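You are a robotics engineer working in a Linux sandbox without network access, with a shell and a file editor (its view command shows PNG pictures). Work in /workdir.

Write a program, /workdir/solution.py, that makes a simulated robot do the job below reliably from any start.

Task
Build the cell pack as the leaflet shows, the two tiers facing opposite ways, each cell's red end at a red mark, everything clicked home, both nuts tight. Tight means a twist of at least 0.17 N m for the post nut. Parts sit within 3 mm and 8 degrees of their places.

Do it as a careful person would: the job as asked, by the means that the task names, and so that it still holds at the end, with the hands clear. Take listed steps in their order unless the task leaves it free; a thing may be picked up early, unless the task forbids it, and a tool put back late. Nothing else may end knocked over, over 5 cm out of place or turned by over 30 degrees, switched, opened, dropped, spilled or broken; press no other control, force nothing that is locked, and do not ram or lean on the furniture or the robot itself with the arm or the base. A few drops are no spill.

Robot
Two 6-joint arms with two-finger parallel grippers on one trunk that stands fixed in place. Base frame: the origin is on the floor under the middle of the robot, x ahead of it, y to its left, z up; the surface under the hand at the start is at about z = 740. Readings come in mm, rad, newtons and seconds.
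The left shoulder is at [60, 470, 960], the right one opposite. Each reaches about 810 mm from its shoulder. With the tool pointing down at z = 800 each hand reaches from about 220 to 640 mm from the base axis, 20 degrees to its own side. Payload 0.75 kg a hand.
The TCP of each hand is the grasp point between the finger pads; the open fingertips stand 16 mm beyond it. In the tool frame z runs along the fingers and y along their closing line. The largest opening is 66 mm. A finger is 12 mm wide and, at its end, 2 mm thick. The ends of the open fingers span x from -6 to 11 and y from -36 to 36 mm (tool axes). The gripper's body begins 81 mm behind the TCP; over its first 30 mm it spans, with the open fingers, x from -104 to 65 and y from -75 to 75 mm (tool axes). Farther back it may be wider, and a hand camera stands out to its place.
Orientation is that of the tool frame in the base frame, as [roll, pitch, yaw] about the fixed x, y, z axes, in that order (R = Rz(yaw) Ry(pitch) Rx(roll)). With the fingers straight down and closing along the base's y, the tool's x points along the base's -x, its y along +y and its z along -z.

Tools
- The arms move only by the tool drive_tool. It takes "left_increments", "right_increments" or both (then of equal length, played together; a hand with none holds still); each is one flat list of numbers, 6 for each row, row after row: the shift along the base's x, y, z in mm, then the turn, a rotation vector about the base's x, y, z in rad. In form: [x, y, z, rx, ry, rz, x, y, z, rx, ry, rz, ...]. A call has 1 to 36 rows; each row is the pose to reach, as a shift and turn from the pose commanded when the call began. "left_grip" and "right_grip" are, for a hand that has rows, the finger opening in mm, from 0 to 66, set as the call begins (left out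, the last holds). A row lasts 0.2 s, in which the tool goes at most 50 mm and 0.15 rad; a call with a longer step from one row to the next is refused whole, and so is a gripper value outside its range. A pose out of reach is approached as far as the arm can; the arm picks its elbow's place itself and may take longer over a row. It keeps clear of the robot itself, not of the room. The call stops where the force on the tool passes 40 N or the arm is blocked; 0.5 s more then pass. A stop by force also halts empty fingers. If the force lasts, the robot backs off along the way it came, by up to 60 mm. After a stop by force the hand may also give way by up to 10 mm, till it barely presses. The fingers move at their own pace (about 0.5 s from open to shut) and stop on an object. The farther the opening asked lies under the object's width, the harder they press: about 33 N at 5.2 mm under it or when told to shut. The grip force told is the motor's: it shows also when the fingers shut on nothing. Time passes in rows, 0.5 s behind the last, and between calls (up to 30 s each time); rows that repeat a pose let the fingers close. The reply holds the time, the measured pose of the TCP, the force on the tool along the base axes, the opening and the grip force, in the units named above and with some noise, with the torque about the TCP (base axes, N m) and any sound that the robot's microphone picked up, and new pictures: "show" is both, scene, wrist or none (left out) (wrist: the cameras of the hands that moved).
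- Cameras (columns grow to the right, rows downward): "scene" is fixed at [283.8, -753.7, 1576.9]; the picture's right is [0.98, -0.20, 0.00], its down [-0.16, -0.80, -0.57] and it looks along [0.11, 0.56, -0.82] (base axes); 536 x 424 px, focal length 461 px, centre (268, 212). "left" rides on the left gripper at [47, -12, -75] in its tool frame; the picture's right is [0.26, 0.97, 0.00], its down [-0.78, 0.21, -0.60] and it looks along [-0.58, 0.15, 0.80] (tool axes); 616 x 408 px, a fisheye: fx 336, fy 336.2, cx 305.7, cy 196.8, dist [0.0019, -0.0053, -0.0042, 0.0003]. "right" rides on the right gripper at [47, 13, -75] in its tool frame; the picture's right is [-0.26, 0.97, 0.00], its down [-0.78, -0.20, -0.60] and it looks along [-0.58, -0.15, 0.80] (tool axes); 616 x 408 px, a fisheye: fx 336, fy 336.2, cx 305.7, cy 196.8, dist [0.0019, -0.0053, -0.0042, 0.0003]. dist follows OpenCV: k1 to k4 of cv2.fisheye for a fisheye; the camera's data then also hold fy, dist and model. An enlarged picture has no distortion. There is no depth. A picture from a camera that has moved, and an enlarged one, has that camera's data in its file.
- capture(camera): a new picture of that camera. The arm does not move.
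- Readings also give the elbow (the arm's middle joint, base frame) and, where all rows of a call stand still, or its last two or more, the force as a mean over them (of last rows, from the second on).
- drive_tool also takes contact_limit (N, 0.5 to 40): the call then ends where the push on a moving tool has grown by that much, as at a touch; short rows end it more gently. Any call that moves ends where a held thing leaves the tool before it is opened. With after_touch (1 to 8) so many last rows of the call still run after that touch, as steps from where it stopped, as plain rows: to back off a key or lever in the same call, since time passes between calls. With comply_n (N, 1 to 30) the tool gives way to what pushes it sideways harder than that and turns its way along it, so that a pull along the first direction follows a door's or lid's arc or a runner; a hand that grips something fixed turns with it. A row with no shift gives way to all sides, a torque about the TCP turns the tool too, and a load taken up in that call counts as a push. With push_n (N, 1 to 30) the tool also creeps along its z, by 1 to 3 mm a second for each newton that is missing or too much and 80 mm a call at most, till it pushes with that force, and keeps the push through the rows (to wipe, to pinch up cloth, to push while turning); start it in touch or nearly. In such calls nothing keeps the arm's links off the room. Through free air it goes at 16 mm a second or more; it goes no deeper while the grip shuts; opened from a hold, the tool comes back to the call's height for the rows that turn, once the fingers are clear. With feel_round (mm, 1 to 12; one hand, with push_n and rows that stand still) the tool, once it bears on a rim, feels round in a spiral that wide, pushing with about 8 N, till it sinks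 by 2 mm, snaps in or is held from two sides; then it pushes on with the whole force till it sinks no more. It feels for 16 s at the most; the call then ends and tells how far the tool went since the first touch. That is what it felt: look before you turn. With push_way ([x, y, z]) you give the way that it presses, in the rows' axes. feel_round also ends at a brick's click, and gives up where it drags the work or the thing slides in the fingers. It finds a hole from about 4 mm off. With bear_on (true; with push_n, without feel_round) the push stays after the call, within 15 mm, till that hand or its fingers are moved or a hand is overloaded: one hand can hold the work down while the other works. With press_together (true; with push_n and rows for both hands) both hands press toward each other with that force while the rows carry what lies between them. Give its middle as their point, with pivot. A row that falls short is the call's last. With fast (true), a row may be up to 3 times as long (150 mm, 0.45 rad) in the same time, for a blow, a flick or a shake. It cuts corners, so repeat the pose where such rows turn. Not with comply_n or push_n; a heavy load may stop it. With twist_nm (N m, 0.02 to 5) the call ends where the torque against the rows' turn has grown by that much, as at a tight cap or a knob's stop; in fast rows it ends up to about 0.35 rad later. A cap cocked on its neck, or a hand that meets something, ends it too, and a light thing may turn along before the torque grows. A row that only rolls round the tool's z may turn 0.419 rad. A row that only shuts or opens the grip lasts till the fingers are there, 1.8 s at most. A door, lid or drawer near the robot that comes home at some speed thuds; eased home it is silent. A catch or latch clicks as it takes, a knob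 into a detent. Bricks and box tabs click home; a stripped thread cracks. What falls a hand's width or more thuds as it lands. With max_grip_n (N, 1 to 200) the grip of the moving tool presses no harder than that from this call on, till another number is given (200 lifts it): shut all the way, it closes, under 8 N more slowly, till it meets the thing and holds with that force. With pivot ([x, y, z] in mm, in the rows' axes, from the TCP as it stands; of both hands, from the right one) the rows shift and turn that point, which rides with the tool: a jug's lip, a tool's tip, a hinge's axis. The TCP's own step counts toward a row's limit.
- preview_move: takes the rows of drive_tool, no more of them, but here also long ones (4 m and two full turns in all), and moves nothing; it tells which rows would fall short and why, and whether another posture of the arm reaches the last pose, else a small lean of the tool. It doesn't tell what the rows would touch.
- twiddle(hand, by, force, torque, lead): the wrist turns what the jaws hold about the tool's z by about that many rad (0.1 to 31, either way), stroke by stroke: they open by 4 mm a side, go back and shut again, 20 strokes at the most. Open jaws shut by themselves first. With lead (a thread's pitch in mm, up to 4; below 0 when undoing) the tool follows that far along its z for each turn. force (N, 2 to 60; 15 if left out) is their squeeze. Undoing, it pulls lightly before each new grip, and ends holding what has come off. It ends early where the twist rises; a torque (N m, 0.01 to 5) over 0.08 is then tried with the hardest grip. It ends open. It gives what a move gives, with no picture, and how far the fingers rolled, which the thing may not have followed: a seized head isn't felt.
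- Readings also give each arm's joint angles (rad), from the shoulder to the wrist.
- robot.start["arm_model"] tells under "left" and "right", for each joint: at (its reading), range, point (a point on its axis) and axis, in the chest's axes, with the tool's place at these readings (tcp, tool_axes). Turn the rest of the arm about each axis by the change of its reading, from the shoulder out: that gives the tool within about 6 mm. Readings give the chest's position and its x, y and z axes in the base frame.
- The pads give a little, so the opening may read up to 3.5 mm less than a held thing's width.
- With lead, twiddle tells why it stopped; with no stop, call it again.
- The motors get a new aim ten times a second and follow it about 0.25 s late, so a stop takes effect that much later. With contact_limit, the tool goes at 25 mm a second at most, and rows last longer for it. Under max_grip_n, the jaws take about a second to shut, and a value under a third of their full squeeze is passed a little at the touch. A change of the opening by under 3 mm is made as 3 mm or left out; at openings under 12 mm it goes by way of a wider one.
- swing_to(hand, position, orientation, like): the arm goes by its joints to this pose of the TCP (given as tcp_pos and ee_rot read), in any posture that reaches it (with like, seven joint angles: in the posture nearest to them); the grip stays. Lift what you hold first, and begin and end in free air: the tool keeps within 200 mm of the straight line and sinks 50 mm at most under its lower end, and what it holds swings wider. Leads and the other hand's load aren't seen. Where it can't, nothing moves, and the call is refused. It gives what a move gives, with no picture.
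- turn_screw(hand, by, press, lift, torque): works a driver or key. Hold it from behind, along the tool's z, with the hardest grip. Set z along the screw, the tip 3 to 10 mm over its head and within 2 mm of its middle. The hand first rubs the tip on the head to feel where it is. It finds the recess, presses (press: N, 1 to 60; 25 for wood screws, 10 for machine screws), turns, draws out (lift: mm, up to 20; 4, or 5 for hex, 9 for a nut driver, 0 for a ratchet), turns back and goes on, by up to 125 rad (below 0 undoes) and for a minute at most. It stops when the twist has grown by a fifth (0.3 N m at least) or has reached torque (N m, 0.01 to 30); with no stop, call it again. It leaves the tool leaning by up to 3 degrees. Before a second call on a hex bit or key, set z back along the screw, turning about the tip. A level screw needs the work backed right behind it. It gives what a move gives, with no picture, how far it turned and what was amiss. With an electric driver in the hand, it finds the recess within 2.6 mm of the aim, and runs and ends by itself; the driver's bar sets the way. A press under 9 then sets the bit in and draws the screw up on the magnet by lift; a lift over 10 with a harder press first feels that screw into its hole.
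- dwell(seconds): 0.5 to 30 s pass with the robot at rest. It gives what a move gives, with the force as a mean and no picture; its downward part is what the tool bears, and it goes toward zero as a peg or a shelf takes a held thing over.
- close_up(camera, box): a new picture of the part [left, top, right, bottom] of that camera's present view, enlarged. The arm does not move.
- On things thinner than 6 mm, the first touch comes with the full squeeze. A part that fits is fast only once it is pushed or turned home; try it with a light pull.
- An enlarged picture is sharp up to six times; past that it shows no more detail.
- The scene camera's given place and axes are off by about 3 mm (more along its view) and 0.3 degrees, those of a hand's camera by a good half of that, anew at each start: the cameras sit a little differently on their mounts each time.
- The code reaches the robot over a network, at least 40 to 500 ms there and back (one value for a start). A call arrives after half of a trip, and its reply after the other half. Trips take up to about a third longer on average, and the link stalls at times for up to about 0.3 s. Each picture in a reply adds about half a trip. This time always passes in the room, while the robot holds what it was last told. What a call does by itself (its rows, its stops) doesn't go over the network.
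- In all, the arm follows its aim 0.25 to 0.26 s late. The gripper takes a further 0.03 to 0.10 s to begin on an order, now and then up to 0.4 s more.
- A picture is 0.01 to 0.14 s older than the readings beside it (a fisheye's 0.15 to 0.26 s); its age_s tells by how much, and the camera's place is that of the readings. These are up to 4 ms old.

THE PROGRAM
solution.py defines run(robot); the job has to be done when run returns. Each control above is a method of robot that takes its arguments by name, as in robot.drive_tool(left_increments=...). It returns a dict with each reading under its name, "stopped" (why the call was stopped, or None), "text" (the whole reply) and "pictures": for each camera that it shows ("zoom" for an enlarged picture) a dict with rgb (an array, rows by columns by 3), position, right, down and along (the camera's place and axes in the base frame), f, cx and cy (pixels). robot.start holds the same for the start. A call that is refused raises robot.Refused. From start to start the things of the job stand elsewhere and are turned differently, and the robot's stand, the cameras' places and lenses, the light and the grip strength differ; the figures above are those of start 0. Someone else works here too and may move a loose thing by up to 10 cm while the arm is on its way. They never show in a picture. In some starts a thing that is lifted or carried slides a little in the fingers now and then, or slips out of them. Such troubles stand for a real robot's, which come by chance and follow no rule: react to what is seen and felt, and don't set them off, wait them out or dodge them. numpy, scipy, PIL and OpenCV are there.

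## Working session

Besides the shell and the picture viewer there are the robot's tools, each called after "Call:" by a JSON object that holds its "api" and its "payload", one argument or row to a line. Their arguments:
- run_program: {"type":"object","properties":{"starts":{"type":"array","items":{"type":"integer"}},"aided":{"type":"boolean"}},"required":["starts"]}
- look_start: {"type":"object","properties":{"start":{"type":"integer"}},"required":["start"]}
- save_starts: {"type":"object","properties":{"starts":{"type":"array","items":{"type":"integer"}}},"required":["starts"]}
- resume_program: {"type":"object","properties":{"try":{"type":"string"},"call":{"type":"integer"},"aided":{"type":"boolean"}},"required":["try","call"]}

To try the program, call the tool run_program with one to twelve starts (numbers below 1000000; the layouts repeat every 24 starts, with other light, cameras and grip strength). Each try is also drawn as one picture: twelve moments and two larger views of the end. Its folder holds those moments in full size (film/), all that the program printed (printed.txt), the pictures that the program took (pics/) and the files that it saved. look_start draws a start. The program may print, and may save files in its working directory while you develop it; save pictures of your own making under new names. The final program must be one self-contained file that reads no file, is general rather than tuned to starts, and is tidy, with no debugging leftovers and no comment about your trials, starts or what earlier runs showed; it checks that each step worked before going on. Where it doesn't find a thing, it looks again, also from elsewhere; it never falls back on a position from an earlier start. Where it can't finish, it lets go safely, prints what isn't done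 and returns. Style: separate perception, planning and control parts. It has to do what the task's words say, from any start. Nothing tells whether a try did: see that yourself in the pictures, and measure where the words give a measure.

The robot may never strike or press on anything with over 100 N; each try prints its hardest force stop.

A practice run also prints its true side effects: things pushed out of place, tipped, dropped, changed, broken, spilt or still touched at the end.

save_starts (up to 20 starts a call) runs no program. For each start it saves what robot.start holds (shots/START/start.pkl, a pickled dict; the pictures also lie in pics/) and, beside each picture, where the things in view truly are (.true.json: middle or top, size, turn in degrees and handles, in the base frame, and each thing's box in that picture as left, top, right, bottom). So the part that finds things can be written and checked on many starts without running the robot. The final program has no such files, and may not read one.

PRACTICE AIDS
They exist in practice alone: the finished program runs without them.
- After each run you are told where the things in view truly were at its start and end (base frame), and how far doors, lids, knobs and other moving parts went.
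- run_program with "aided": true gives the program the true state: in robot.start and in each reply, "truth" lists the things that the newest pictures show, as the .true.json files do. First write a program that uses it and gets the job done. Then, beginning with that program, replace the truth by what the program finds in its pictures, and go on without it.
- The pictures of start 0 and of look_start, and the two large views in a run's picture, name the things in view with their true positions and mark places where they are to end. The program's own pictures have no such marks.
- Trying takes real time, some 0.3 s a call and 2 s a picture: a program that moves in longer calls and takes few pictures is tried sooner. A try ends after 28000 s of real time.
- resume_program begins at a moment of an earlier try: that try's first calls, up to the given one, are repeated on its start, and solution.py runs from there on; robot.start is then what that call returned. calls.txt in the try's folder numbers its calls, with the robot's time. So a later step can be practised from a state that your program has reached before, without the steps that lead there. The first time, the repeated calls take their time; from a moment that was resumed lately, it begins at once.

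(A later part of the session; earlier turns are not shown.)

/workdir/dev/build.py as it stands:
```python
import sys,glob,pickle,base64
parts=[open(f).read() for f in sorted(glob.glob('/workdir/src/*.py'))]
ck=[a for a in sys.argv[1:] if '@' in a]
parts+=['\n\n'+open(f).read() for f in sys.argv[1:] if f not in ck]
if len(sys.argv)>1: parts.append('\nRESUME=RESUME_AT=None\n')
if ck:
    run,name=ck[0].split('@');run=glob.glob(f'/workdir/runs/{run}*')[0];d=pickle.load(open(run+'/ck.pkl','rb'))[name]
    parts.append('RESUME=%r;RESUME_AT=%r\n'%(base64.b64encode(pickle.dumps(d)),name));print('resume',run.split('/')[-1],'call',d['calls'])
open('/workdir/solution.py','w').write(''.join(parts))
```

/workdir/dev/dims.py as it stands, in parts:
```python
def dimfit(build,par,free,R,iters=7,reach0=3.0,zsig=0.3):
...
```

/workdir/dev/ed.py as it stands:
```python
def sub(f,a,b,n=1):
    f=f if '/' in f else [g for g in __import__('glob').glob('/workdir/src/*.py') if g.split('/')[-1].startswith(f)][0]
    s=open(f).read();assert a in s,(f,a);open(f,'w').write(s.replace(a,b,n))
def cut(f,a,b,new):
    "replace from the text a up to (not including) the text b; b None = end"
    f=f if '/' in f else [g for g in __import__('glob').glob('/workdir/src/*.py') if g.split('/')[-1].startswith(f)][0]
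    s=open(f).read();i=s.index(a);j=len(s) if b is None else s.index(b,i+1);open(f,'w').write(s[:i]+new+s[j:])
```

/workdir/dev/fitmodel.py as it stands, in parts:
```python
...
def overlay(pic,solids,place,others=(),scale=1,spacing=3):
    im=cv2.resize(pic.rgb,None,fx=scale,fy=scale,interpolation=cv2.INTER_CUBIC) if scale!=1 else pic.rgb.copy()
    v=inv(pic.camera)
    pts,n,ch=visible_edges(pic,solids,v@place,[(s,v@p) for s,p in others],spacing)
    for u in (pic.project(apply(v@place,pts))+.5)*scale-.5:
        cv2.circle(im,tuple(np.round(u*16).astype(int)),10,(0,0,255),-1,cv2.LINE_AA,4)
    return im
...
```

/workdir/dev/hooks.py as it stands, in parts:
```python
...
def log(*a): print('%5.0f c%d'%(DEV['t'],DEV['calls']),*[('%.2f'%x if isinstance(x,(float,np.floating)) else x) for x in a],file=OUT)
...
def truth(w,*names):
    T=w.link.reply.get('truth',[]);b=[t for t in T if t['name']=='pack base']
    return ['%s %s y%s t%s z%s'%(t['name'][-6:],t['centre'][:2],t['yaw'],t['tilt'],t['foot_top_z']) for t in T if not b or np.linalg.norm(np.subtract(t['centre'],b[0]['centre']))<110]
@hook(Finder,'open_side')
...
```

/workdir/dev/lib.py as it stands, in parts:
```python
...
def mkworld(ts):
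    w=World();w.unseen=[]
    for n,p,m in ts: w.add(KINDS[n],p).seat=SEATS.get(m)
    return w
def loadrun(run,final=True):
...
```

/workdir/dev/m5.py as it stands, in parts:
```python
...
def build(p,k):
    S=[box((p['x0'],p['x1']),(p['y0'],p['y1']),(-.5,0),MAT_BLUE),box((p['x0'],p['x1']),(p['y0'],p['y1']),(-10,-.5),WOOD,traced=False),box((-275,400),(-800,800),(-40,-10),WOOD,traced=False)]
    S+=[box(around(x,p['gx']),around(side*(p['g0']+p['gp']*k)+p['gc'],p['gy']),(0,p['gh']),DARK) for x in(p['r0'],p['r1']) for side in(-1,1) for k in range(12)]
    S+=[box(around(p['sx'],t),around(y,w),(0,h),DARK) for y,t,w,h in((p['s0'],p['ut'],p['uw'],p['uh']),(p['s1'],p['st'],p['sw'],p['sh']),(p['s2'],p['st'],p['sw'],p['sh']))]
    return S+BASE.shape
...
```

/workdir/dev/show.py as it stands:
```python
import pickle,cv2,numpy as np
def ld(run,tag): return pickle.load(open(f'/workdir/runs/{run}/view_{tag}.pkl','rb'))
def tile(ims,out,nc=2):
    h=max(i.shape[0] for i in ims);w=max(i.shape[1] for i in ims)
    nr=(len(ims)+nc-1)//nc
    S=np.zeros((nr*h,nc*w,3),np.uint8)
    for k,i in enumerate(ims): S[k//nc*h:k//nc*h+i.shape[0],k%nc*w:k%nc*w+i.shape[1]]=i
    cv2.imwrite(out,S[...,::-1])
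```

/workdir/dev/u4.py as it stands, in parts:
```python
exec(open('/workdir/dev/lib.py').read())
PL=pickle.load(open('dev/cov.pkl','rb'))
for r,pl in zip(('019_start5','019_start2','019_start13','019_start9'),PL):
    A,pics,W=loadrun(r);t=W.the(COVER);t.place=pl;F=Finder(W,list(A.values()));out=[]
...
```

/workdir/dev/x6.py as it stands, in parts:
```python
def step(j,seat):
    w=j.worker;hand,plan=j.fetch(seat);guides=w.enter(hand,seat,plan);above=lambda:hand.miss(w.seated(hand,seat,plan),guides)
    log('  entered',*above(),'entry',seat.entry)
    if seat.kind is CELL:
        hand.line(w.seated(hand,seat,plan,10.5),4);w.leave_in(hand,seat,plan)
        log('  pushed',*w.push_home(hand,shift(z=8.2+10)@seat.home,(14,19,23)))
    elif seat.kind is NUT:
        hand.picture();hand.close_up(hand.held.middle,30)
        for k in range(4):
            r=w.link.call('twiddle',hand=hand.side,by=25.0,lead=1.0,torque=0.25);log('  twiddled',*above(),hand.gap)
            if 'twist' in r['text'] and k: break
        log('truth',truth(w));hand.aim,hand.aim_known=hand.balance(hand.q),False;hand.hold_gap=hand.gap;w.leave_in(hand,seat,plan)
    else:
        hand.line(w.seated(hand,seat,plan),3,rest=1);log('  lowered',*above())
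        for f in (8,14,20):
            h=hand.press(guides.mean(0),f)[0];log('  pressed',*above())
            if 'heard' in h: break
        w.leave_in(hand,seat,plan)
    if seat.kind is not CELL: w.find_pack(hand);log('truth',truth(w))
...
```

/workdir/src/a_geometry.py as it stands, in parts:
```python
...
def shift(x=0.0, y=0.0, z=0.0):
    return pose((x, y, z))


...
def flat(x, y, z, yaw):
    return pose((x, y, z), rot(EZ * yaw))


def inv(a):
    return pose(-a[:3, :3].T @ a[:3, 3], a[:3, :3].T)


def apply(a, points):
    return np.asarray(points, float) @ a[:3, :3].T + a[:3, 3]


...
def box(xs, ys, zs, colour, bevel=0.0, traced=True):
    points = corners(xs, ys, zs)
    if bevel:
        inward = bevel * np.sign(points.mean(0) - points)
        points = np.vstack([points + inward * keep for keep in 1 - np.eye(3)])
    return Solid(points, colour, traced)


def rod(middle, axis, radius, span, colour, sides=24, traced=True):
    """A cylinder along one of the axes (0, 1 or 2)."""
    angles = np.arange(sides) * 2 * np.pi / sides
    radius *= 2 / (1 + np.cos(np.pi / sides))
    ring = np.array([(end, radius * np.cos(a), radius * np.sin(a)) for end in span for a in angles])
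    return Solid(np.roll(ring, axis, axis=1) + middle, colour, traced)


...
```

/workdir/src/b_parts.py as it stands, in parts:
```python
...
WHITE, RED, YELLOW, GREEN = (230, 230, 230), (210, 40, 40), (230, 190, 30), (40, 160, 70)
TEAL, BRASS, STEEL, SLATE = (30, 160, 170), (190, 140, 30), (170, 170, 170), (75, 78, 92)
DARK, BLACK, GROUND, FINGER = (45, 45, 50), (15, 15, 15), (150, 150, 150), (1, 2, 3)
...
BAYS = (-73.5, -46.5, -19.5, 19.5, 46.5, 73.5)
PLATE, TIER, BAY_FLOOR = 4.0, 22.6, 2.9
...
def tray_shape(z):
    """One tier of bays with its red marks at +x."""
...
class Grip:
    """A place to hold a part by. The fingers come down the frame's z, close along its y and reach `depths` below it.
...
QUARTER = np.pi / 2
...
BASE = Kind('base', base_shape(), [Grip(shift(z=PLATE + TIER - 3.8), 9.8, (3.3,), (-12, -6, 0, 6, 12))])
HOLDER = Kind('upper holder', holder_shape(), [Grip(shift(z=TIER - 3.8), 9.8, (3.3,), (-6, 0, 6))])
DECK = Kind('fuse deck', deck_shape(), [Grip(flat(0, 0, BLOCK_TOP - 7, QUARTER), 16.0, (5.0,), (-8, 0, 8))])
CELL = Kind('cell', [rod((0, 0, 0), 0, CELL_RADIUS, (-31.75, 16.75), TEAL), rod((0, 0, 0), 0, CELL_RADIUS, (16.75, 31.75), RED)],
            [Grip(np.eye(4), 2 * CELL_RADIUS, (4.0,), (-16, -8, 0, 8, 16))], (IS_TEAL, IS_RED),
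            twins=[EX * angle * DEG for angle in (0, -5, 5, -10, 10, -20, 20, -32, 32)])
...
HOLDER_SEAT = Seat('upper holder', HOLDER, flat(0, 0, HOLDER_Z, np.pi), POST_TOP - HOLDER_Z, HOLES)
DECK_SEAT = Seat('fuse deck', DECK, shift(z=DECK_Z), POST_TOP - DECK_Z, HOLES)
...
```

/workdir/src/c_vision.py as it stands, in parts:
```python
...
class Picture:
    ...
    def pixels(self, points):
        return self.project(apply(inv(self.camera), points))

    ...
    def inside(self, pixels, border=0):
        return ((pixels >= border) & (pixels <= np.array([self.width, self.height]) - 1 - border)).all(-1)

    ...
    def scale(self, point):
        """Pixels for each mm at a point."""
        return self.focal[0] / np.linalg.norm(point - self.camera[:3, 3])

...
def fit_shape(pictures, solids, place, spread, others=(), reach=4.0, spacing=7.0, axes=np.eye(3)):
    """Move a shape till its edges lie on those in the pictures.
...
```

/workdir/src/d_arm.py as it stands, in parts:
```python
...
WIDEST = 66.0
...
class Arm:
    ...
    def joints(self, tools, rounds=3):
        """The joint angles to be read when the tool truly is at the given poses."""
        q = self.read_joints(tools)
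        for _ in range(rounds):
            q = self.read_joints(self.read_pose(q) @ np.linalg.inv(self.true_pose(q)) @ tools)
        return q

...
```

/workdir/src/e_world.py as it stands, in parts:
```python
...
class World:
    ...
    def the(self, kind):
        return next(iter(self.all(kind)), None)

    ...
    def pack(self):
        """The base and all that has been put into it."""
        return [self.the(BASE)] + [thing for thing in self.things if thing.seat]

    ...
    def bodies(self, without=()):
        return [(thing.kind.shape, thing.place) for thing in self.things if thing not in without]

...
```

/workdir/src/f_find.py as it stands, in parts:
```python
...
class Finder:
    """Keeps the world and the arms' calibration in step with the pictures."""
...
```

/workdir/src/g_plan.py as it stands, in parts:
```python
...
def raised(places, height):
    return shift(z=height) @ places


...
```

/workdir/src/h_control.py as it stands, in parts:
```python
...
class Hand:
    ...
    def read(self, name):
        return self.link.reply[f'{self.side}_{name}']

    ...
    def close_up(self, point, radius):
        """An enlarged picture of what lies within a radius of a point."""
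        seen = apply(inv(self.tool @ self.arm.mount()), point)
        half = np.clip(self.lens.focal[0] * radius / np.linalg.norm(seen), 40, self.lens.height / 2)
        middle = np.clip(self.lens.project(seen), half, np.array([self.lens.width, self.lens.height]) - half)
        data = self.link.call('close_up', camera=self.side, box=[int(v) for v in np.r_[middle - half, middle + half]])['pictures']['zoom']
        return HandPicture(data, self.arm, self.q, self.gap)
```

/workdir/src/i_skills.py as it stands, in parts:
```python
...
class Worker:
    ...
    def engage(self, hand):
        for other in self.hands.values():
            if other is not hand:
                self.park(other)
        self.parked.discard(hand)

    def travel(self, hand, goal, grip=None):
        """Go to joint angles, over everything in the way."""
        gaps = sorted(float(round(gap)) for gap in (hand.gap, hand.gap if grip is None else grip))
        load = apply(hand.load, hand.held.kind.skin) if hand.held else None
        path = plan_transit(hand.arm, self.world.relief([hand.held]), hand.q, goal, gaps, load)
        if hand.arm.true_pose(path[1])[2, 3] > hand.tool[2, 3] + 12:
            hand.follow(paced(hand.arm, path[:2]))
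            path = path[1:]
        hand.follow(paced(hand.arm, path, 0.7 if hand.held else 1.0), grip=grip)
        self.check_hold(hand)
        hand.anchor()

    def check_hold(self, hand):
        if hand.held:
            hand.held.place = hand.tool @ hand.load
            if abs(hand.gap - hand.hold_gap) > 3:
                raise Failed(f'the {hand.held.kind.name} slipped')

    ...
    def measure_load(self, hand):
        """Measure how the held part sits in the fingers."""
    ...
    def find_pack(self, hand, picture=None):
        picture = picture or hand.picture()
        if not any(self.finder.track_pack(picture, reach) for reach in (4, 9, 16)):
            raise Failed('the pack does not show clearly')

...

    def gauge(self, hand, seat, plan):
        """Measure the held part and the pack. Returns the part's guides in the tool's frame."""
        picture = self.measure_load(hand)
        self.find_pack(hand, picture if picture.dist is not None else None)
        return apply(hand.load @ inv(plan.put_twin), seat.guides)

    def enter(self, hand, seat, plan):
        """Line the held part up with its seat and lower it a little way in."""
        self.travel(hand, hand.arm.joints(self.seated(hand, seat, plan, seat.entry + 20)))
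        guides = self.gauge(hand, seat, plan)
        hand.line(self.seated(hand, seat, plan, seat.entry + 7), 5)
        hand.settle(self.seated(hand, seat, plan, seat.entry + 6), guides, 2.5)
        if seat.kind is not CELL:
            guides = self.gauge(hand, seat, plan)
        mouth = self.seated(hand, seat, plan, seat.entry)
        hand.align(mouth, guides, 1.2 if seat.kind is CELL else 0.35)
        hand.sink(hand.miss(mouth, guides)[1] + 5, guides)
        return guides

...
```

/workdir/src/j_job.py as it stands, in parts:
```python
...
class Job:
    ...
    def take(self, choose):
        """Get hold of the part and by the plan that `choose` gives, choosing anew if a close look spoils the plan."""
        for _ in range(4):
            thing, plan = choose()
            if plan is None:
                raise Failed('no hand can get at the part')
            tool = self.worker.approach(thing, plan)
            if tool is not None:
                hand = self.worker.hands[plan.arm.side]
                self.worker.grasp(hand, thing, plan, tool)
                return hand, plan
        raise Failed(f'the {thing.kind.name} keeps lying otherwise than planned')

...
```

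```bash
cd /workdir
cat > /tmp/e.py <<'E'
exec(open('/workdir/dev/ed.py').read())
sub('b',"[Grip(shift(z=TIER - 3.8), 9.8, (3.3,), (-6, 0, 6))])","[Grip(flat(x, y, TIER - 9, QUARTER), 11.0, (7.0, 3.0), (-1.5, 0, 1.5))\n                                             for x in (-38.5, 38.5) for y in BAYS[2:4]])")
sub('i',"""        self.check_hold(hand)
        thing = hand.held
        picture = hand.picture() if thing.kind in (HOLDER, DECK) else hand.close_up(thing.middle, thing.kind.shape[0].radius + 14)
""","""        thing, picture = hand.held, hand.picture()
        self.check_hold(hand)
        if thing.kind not in (HOLDER, DECK):
            picture = hand.close_up(thing.middle, thing.kind.shape[0].radius + 14)
""")
cut('i',"    def gauge(self","    def enter",'''    def rehearse(self, seat, plan):
        """Measure the pack from where the hand will hold a part that is large enough to hide it."""
        hand = self.hands[plan.arm.side]
        self.engage(hand)
        self.travel(hand, hand.arm.joints(raised(plan.goal @ plan.put_twin @ plan.grasp, seat.entry + 15)), WIDEST)
        self.find_pack(hand)

    def gauge(self, hand, seat, plan):
        """Measure the held part and, unless it hides that, the pack. Returns the part's guides in the tool's frame."""
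        self.measure_load(hand)
        if seat.kind not in (HOLDER, DECK):
            self.find_pack(hand)
        return apply(hand.load @ inv(plan.put_twin), seat.guides)

''')
sub('j',"""            tool = self.worker.approach""","""            if plan.seat in (HOLDER_SEAT, DECK_SEAT):
                self.worker.rehearse(plan.seat, plan)
            tool = self.worker.approach""")
sub('/workdir/dev/x6.py',"    log('  entered',*above(),'entry',seat.entry)\n","    log('  entered',*above(),'entry',seat.entry)\n    if seat.kind is not CELL: hand.picture();log('truth',truth(w))\n")
sub('/workdir/dev/x6.py',"'%s %s y%s t%s z%s'%(t['name'][-6:],t['centre'][:2],t['yaw'],t['tilt'],t['foot_top_z']) for t in T if not b or np.linalg.norm(np.subtract(t['centre'],b[0]['centre']))<110]","'%s %s y%s t%s z%s'%(t['name'][-6:],t['centre'][:2],t['yaw'],t['tilt'],t['foot_top_z']) for t in T if 'cell' not in t['name'][-6:] and (not b or np.linalg.norm(np.subtract(t['centre'],b[0]['centre']))<115)]")
E
python3 /tmp/e.py; python3 dev/build.py dev/hooks.py dev/x6.py 020_start9@near
```

```text
resume 020_start9 call 145Traceback (most recent call last):
  File "/tmp/e.py", line 30, in <module>
    sub('/workdir/dev/x6.py',"'%s %s y%s t%s z%s'%(t['name'][-6:],t['centre'][:2],t['yaw'],t['tilt'],t['foot_top_z']) for t in T if not b or np.linalg.norm(np.subtract(t['centre'],b[0]['centre']))<110]","'%s %s y%s t%s z%s'%(t['name'][-6:],t['centre'][:2],t['yaw'],t['tilt'],t['foot_top_z']) for t in T if 'cell' not in t['name'][-6:] and (not b or np.linalg.norm(np.subtract(t['centre'],b[0]['centre']))<115)]")
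    ~~~^^^^^^^^^^^^^^^^^^^^^^^^^^^^^^^^^^^^^^^^^^^^^^^^^^^^^^^^^^^^^^^^^^^^^^^^^^^^^^^^^^^^^^^^^^^^^^^^^^^^^^^^^^^^^^^^^^^^^^^^^^^^^^^^^^^^^^^^^^^^^^^^^^^^^^^^^^^^^^^^^^^^^^^^^^^^^^^^^^^^^^^^^^^^^^^^^^^^^^^^^^^^^^^^^^^^^^^^^^^^^^^^^^^^^^^^^^^^^^^^^^^^^^^^^^^^^^^^^^^^^^^^^^^^^^^^^^^^^^^^^^^^^^^^^^^^^^^^^^^^^^^^^^^^^^^^^^^^^^^^^^^^^^^^^^^^^^^^^^^^^^^^^^^^^^^^^^^^^^^^^^^^^^^^^^^^^^^^^^^^^^^^^^^^^^^^^^^^^^^^^^^^^
  File "<string>", line 3, in sub
AssertionError: ('/workdir/dev/x6.py', "'%s %s y%s t%s z%s'%(t['name'][-6:],t['centre'][:2],t['yaw'],t['tilt'],t['foot_top_z']) for t in T if not b or np.linalg.norm(np.subtract(t['centre'],b[0]['centre']))<110]")
```

```bash
cd /workdir; grep -n "def truth" -A3 dev/hooks.py | cut -c1-100; sed -i "s/for t in T if not b or np.linalg.norm(np.subtract(t\['centre'\],b\[0\]\['centre'\]))<110\]/for t in T if 'cell' not in t['name'][-6:] and (not b or np.linalg.norm(np.subtract(t['centre'],b[0]['centre']))<115)]/" dev/hooks.py; python3 dev/build.py dev/hooks.py dev/x6.py 020_start9@near; grep -c "115)\]" solution.py
```

```text
86:def truth(w,*names):
87-    T=w.link.reply.get('truth',[]);b=[t for t in T if t['name']=='pack base']
88-    return ['%s %s y%s t%s z%s'%(t['name'][-6:],t['centre'][:2],t['yaw'],t['tilt'],t['foot_top_z'
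89-@hook(Finder,'open_side')
resume 020_start9 call 145
1
```

Call:
{"api": "resume_program", "payload": {
  "try": "020_start9",
  "call": 145,
  "aided": true
}}

```text
start 9: the program ran to its end; ended at 564 s after 103 calls; force stops 2, the hardest at 40 N; side effects: none; picture: runs/023_start9/film.png
truly, at the start (base frame, mm): pack base middle [528.0, -42.0, 782.0], turned -89.0 degrees; upper cell holder middle [526.0, 228.0, 761.0], turned 91.0 degrees; fuse deck middle [535.0, -312.0, 767.0], turned -89.0 degrees; lithium cell middle [381.0, 95.0, 759.0], turned -132.0 degrees; lithium cell middle [377.0, 169.0, 759.0], turned -89.0 degrees; lithium cell middle [262.0, 222.0, 749.0], turned 132.0 degrees; lithium cell middle [316.0, 274.0, 759.0], turned -57.0 degrees; lithium cell middle [319.0, 414.0, 749.0], turned -89.0 degrees; lithium cell middle [408.0, 303.0, 759.0], turned 91.0 degrees; lithium cell middle [384.0, -219.0, 759.0], turned 91.0 degrees; lithium cell middle [384.0, -257.0, 759.0], turned -89.0 degrees; lithium cell middle [385.0, -295.0, 759.0], turned -89.0 degrees; lithium cell middle [386.0, -333.0, 759.0], turned -89.0 degrees; lithium cell middle [386.0, -371.0, 759.0], turned 91.0 degrees; lithium cell middle [449.0, -440.0, 759.0], turned 162.0 degrees; post nut middle [409.0, -63.0, 758.0], turned -30.0 degrees
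truly, at the end (base frame, mm): pack base middle [487.0, 8.0, 782.0], turned -88.0 degrees; upper cell holder middle [489.0, 9.0, 791.0], turned 92.0 degrees; fuse deck middle [489.0, 7.0, 812.0], turned -88.0 degrees; lithium cell middle [381.0, 95.0, 759.0], turned -132.0 degrees; lithium cell middle [377.0, 169.0, 759.0], turned -89.0 degrees; lithium cell middle [262.0, 222.0, 749.0], turned 132.0 degrees; lithium cell middle [316.0, 274.0, 759.0], turned -58.0 degrees; lithium cell middle [319.0, 414.0, 749.0], turned -89.0 degrees; lithium cell middle [408.0, 303.0, 759.0], turned 91.0 degrees; lithium cell middle [384.0, -219.0, 759.0], turned 91.0 degrees; lithium cell middle [384.0, -257.0, 759.0], turned -89.0 degrees; lithium cell middle [385.0, -295.0, 759.0], turned -89.0 degrees; lithium cell middle [386.0, -333.0, 759.0], turned -89.0 degrees; lithium cell middle [386.0, -371.0, 759.0], turned 91.0 degrees; lithium cell middle [449.0, -440.0, 759.0], turned 162.0 degrees; post nut middle [292.0, 94.0, 748.0], turned -9.0 degrees
failed the nut keeps lying otherwise than planned
```

```bash
cd /workdir; cut -c1-260 runs/023*/log.txt | grep -v 'seen\|unsteady' | sed 's/  */ /g' | head -120
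```

```text
 371 c148 pack True [ 0.18 0.89 1.89 0.55 -0.19 0.21] [492.9 8.88 750.91]
 371 c148 approach l uppe(533 265 751 y150 e0) cost 0.14 tilts 15 15 w 11.00 23.00 to upper holder
 382 c153 grasp miss [-0.39 -0.37 -0.62 -0.11 0.3 0.07] gap 10.30 32.70
 390 c157 held 0.87 467 [-0.02 -0.08 -0.23 0.04 -0.09 0.06]
 393 c159 held 0.87 464 [-0.04 -0.01 0.01 -0.03 -0.02 -0.02]
 404 c167 align 2.65 -> 0.64 in 8, above 1.8
 406 c168 sink 6.82 [-1.46 1.49 -8.22] F [-12.5, 11.5, 0.0]
 406 c168 entered 1.43 31.00 entry 37.40
 407 c169 truth ['k base [488.0, 8.0] y-88.0 t0 z[750.0, 814.0]', 'holder [490.0, 9.0] y92.0 t0 z[810.0, 833.0]', 'st nut [409.0, -63.0] y-30.0 t0 z[750.0, 767.0]']
 410 c170 lowered 0.99 0.63
 414 c172 press 8 [-1.22 0.78 -0.03] after [-1.44 0.78 -0.12]
 414 c172 pressed 1.58 0.51
 418 c174 press 14 [-0.57 0.34 0.33] after [-0.47 0.2 0.25]
 418 c174 pressed 2.07 0.76
 420 c175 STOPPED drive_tool stopped in row 7 (left hand): the force on the tool passed its limit at 40 N (the readings are from after the 
 422 c176 press 20 [-0.16 0.17 -0.16] after [-0.07 0.19 -0.15]
 422 c176 pressed 2.20 0.61
 423 c177 released uppe(491 10 780 y-178 e0) in pack [ -1.35 1.55 27.21 -0.13 -0.5 -179.89] gap 21.20
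 427 c180 pack True [-1.17 1.74 0.27 0.09 0.07 -0.01] [491.73 10.62 751.17]
 427 c180 truth ['k base [487.0, 8.0] y-88.0 t0 z[750.0, 814.0]', 'holder [489.0, 9.0] y92.0 t0 z[780.0, 803.0]', 'st nut [409.0, -63.0] y-30.0 t0 z[750.0, 767.0]']
 427 c180 == checkpoint upper holder
 442 c185 pack True [-0.73 -0.13 -1.49 -0.54 0.09 -0.21] [491. 10.49 749.69]
 442 c185 approach r fuse(538 -311 760 y1 e0) cost 1.09 tilts 23 23 w 16.00 28.00 to fuse deck
 451 c189 grasp miss [-0.61 0.66 -1.34 0.21 -0.08 0.17] gap 15.30 32.80
 458 c192 held 0.87 448 [ 0.25 -0.1 -0.18 0.16 0.11 0.11]
 465 c198 held 0.87 449 [ 0.02 0.01 -0.02 -0.05 0.02 0.01]
 476 c206 align 1.35 -> 0.84 in 8, above -8.4
 476 c206 sink -3.39 [0. 0. 0.] F [21.1, 18.1, 2.3]
 476 c206 entered 1.72 6.41 entry 14.80
 477 c207 truth ['k base [487.0, 8.0] y-88.0 t0 z[750.0, 814.0]', 'holder [489.0, 9.0] y92.0 t0 z[780.0, 803.0]', 'e deck [488.0, 8.0] y-89.0 t3 z[803.0, 834.0]', 'st nut [409.0, -63.0] y-30.0 t0 z[750.0, 767.0]']
 479 c208 lowered 0.77 2.70
 483 c210 press 8 [-0.56 -0.73 -2.65] after [-0.27 -0.95 -2.73]
 483 c210 pressed 0.85 -0.03
 487 c212 press 14 [-0.31 -0.22 0.42] after [-0.01 -0.76 0.31]
 487 c212 pressed 1.50 0.28
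 489 c213 STOPPED drive_tool stopped in row 7 (right hand): the force on the tool passed its limit at 40 N (the readings are from after the
 491 c214 press 20 [ 0.14 -0.99 0.68] after [ 0.15 -0.98 0.77]
 491 c214 pressed 2.48 1.05
 492 c215 released fuse(491 8 802 y2 e0) in pack [ 0.22 -2.44 50.24 -0.25 -0.49 0.17] gap 26.20
 496 c218 pack True [ 0.42 -2.43 0.07 -0.01 -0.04 0.01] [491.42 8.06 749.76]
 496 c218 truth ['k base [487.0, 8.0] y-88.0 t0 z[750.0, 814.0]', 'holder [489.0, 9.0] y92.0 t0 z[780.0, 803.0]', 'e deck [489.0, 7.0] y-88.0 t0 z[803.0, 822.0]', 'st nut [409.0, -63.0] y-30.0 t0 z[750.0, 767.0]']
 496 c218 == checkpoint fuse deck
 496 c218 approach r nut(413 -62 762 y-0 e37) cost 0.27 tilts 12 15 w 22.50 34.50 to [294. 96. 740.]
 502 c221 measure nut 0.82 196 [ 1.56 0.52 -1.19 0.86 -2.02 -1.59]
 510 c225 grasp miss [ 0.06 1.07 0.56 0.13 -0.1 0.09] gap 21.80 33.10
 516 c229 held 0.88 177 [ 0.39 0.14 0.89 0.22 0.07 -0.33]
 520 c231 sink 9.46 [-0.79 -1.87 -7.9 ] F [-0.7, 0.3, 6.8]
 523 c233 released nut(293 94 749 y0 e30) in pack [-195.72 91.51 -13.05 -0.47 0.23 -1.57] gap 34.90
 525 c234 approach l nut(293 94 749 y0 e30) cost 0.00 tilts 1 0 w 22.50 34.50 to left nut
 536 c238 measure nut 0.56 145 [ 1.72 0.66 3.88 0.52 -1.34 7.87]
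 536 c238 approach l nut(295 94 753 y8 e30) cost 0.00 tilts 1 0 w 22.50 34.50 to left nut
 549 c242 measure nut 0.81 200 [-0.15 0.69 -0.61 0.64 0.92 -0.28]
 549 c242 approach l nut(295 95 752 y8 e30) cost 0.00 tilts 0 0 w 22.50 34.50 to left nut
 555 c245 measure nut 0.56 151 [ 0.1 0.05 0.7 0.15 0.12 -5.5 ]
 555 c245 approach l nut(294 95 753 y2 e29) cost 0.00 tilts 1 0 w 22.50 34.50 to left nut
 562 c248 measure nut 0.76 201 [ 0.29 0.34 -0.83 -0.23 -0.39 -0.62]
```

```bash
cd /workdir; head -c 900 runs/022_start0/calls.txt; echo; cat > dev/u6.py <<'E'
exec(open('/workdir/dev/lib.py').read())
A,pics,W=loadrun('023_start9',False);ims=[]
for n in (148,180,218):
    p=[p for p in pics if p.number<=n][-1];k=pics.index(p);w=mkworld(pics[k+1].world);ims.append(overlay(p,BASE.shape,w.the(BASE).place,p.screens and [],1.5,8))
A,pics,W=loadrun('019_start2')
P=[p for p in pics if getattr(p,'of',None)=='cover']
ims.append(overlay(P[4],BASE.shape,W.the(BASE).place,[],1,8))
A,pics,W=loadrun('019_start13')
P=[p for p in pics if getattr(p,'of',None)=='cover']
ims[-1]=np.hstack([ims[-1][:612,:462],overlay(P[4],BASE.shape,W.the(BASE).place,[],1,8)[4:,:462]])
tile(ims,'v/a.png',2)
E
python3 dev/u6.py
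```

```text
1 3.8 s drive_tool
2 4.8 s swing_to
3 7.5 s drive_tool
4 8.5 s swing_to
5 9.5 s drive_tool
6 12.0 s drive_tool
7 13.0 s drive_tool
8 16.8 s drive_tool
9 17.8 s drive_tool
10 23.9 s drive_tool
11 24.9 s drive_tool
12 28.7 s drive_tool
13 29.7 s drive_tool
14 33.1 s drive_tool
15 34.0 s drive_tool
16 35.3 s drive_tool
17 38.5 s drive_tool
18 39.5 s drive_tool
19 44.2 s drive_tool
20 45.2 s drive_tool
21 51.5 s drive_tool
22 52.5 s drive_tool
23 56.7 s drive_tool
24 60.6 s drive_tool
25 61.6 s drive_tool
26 64.1 s drive_tool
27 65.2 s drive_tool
28 66.4 s drive_tool
29 70.5 s drive_tool
30 71.4 s drive_tool
31 77.3 s drive_tool
32 78.3 s drive_tool
33 82.2 s drive_tool
34 83.2 s drive_tool
35 88.7 s drive_tool
36 89.7 s drive_tool
37 92.0 s drive_tool
38 93.0 s drive_tool
39 99.2 s drive_tool
40 103.0 s drive_tool
41 104.0 s drive_tool
42 108.6 s drive_tool
43 109.6 s drive_tool
44 110.8 s 
```

View /workdir/v/a.png

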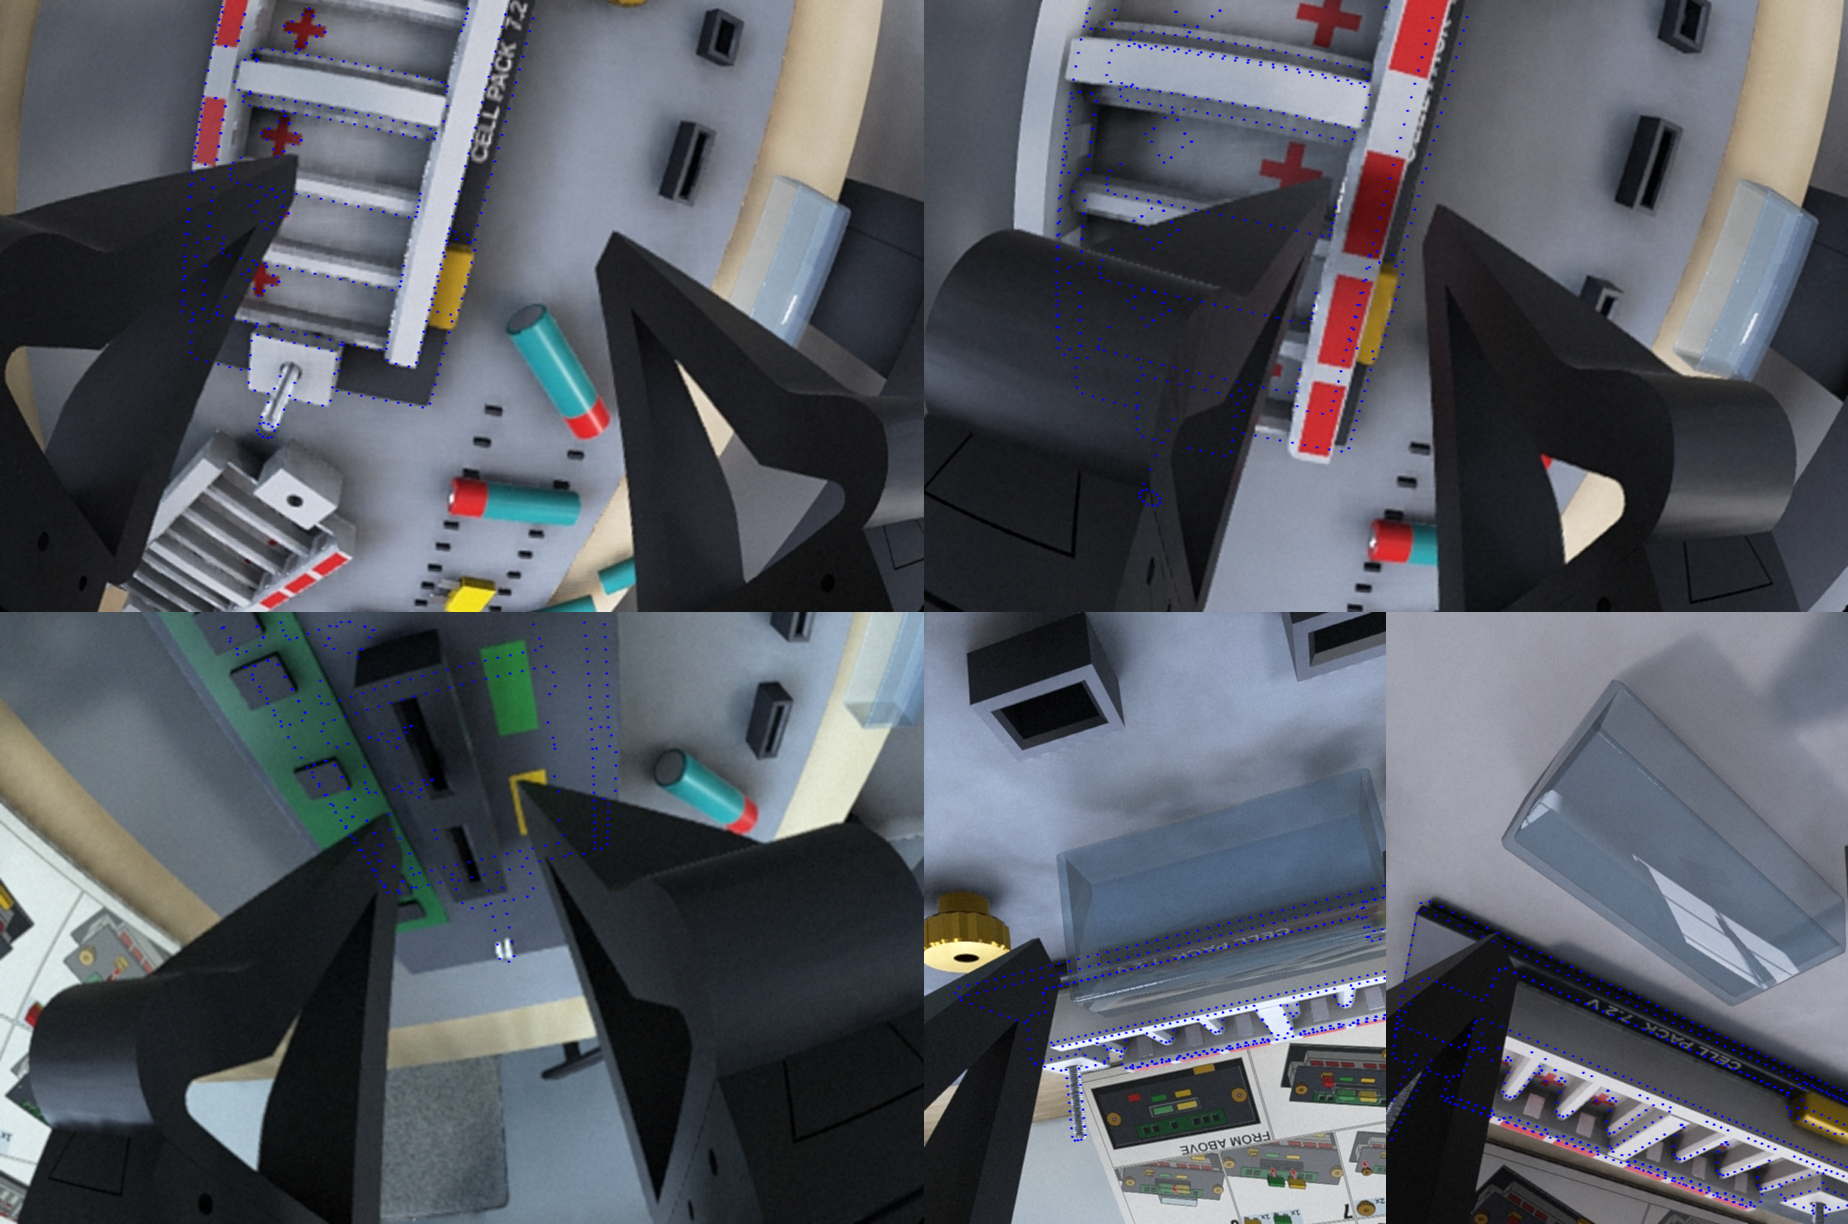

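```bash
cd /workdir; cat > dev/u7.py <<'E'
exec(open('/workdir/dev/lib.py').read());exec(open('/workdir/dev/dims.py').read())
def build(p):
    posts=[rod((0,s*p['py'],0),2,p['pr'],(PLATE,p['pt']),STEEL,12) for s in(-1,1)]
    return tray_shape(PLATE)+posts+[box((p['x0'],p['x1']),(-p['y'],p['y']),(p['z0'],p['z1']),DARK),box((p['bx0'],p['bx1']),(p['by0'],p['by1']),(p['z1'],p['bz']),YELLOW)]
for z0 in (0,-3):
  par=dict(py=99,pr=2.9,pt=63,x0=-56.3,x1=49.7,y=118,z0=z0,z1=4.01,bx0=-55.8,bx1=-46,by0=41,by1=69,bz=15)
  R=[]
  for r in ('019_start13','019_start2','019_start5'):
    A,pics,W=loadrun(r);t=W.the(BASE);F=Finder(W,list(A.values()))
    for p in pics:
        if p.inside(p.pixels(t.middle),-100) and p.scale(t.middle)>1.3 and (t.middle-p.camera[:3,3])@p.camera[:3,2]>50:
            f=fit_shape([p],BASE.shape,t.place,[5,5,5,.03,.03,.03],W.bodies([t]),3)
            if f.share>.7 and f.count>200: R.append([[p],f.place,[]])
  print(len(R));R=R[:40]
  par,off=dimfit(build,par,list(par),R,5,2.0)
E
python3 dev/u7.py | grep -v "^inl\|^ 0\.\|lowest"
```

```text
39
{'py': (99.12, 0.14), 'pr': (2.83, 0.09), 'pt': (62.23, 0.43), 'x0': (-55.66, 0.08), 'x1': (49.63, 0.26), 'y': (117.61, 0.11), 'z0': (-0.73, 0.18), 'z1': (3.66, 0.13), 'bx0': (-55.38, 0.13), 'bx1': (-45.73, 0.18), 'by0': (42.39, 0.66), 'by1': (69.81, 0.85), 'bz': (15.44, 0.19)}
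39
{'py': (99.13, 0.14), 'pr': (2.83, 0.09), 'pt': (62.21, 0.43), 'x0': (-55.59, 0.08), 'x1': (49.62, 0.26), 'y': (117.58, 0.12), 'z0': (-3.15, 0.26), 'z1': (3.69, 0.13), 'bx0': (-55.32, 0.13), 'bx1': (-45.7, 0.18), 'by0': (42.39, 0.65), 'by1': (69.8, 0.75), 'bz': (15.45, 0.19)}
```

```bash
cd /workdir; ls; wc -l src/*.py dev/*.py
```

```text
dev
pics
runs
shots
solution.py
src
start0
v
   152 src/a_geometry.py
   178 src/b_parts.py
   290 src/c_vision.py
   186 src/d_arm.py
    99 src/e_world.py
   292 src/f_find.py
   227 src/g_plan.py
   194 src/h_control.py
   287 src/i_skills.py
    94 src/j_job.py
    88 dev/base0.py
     9 dev/build.py
    43 dev/c1.py
    14 dev/c2.py
    64 dev/c3.py
    37 dev/dims.py
    22 dev/e1.py
     7 dev/ed.py
    21 dev/f1.py
    16 dev/f2.py
    17 dev/f3.py
    56 dev/fitmodel.py
    92 dev/hooks.py
    24 dev/j1.py
    23 dev/kin.py
    50 dev/lib.py
    58 dev/m0.py
    55 dev/m1.py
    18 dev/m2.py
    21 dev/m3.py
    33 dev/m4.py
    19 dev/m5.py
    11 dev/m6.py
    34 dev/mock.py
    13 dev/plot.py
     8 dev/show.py
     9 dev/t0.py
    18 dev/t1.py
    11 dev/t2.py
     6 dev/t3.py
    15 dev/t4.py
    24 dev/t5.py
     8 dev/t6.py
    32 dev/t7.py
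    18 dev/t8.py
     8 dev/u1.py
    16 dev/u2.py
    17 dev/u3.py
     7 dev/u4.py
    11 dev/u5.py
    11 dev/u6.py
    15 dev/u7.py
    11 dev/v.py
    88 dev/x1.py
    13 dev/x2.py
    19 dev/x3.py
    14 dev/x4.py
     8 dev/x5.py
    33 dev/x6.py
    13 dev/x7.py
    17 dev/x8.py
    21 dev/xlib.py
  3315 total
```

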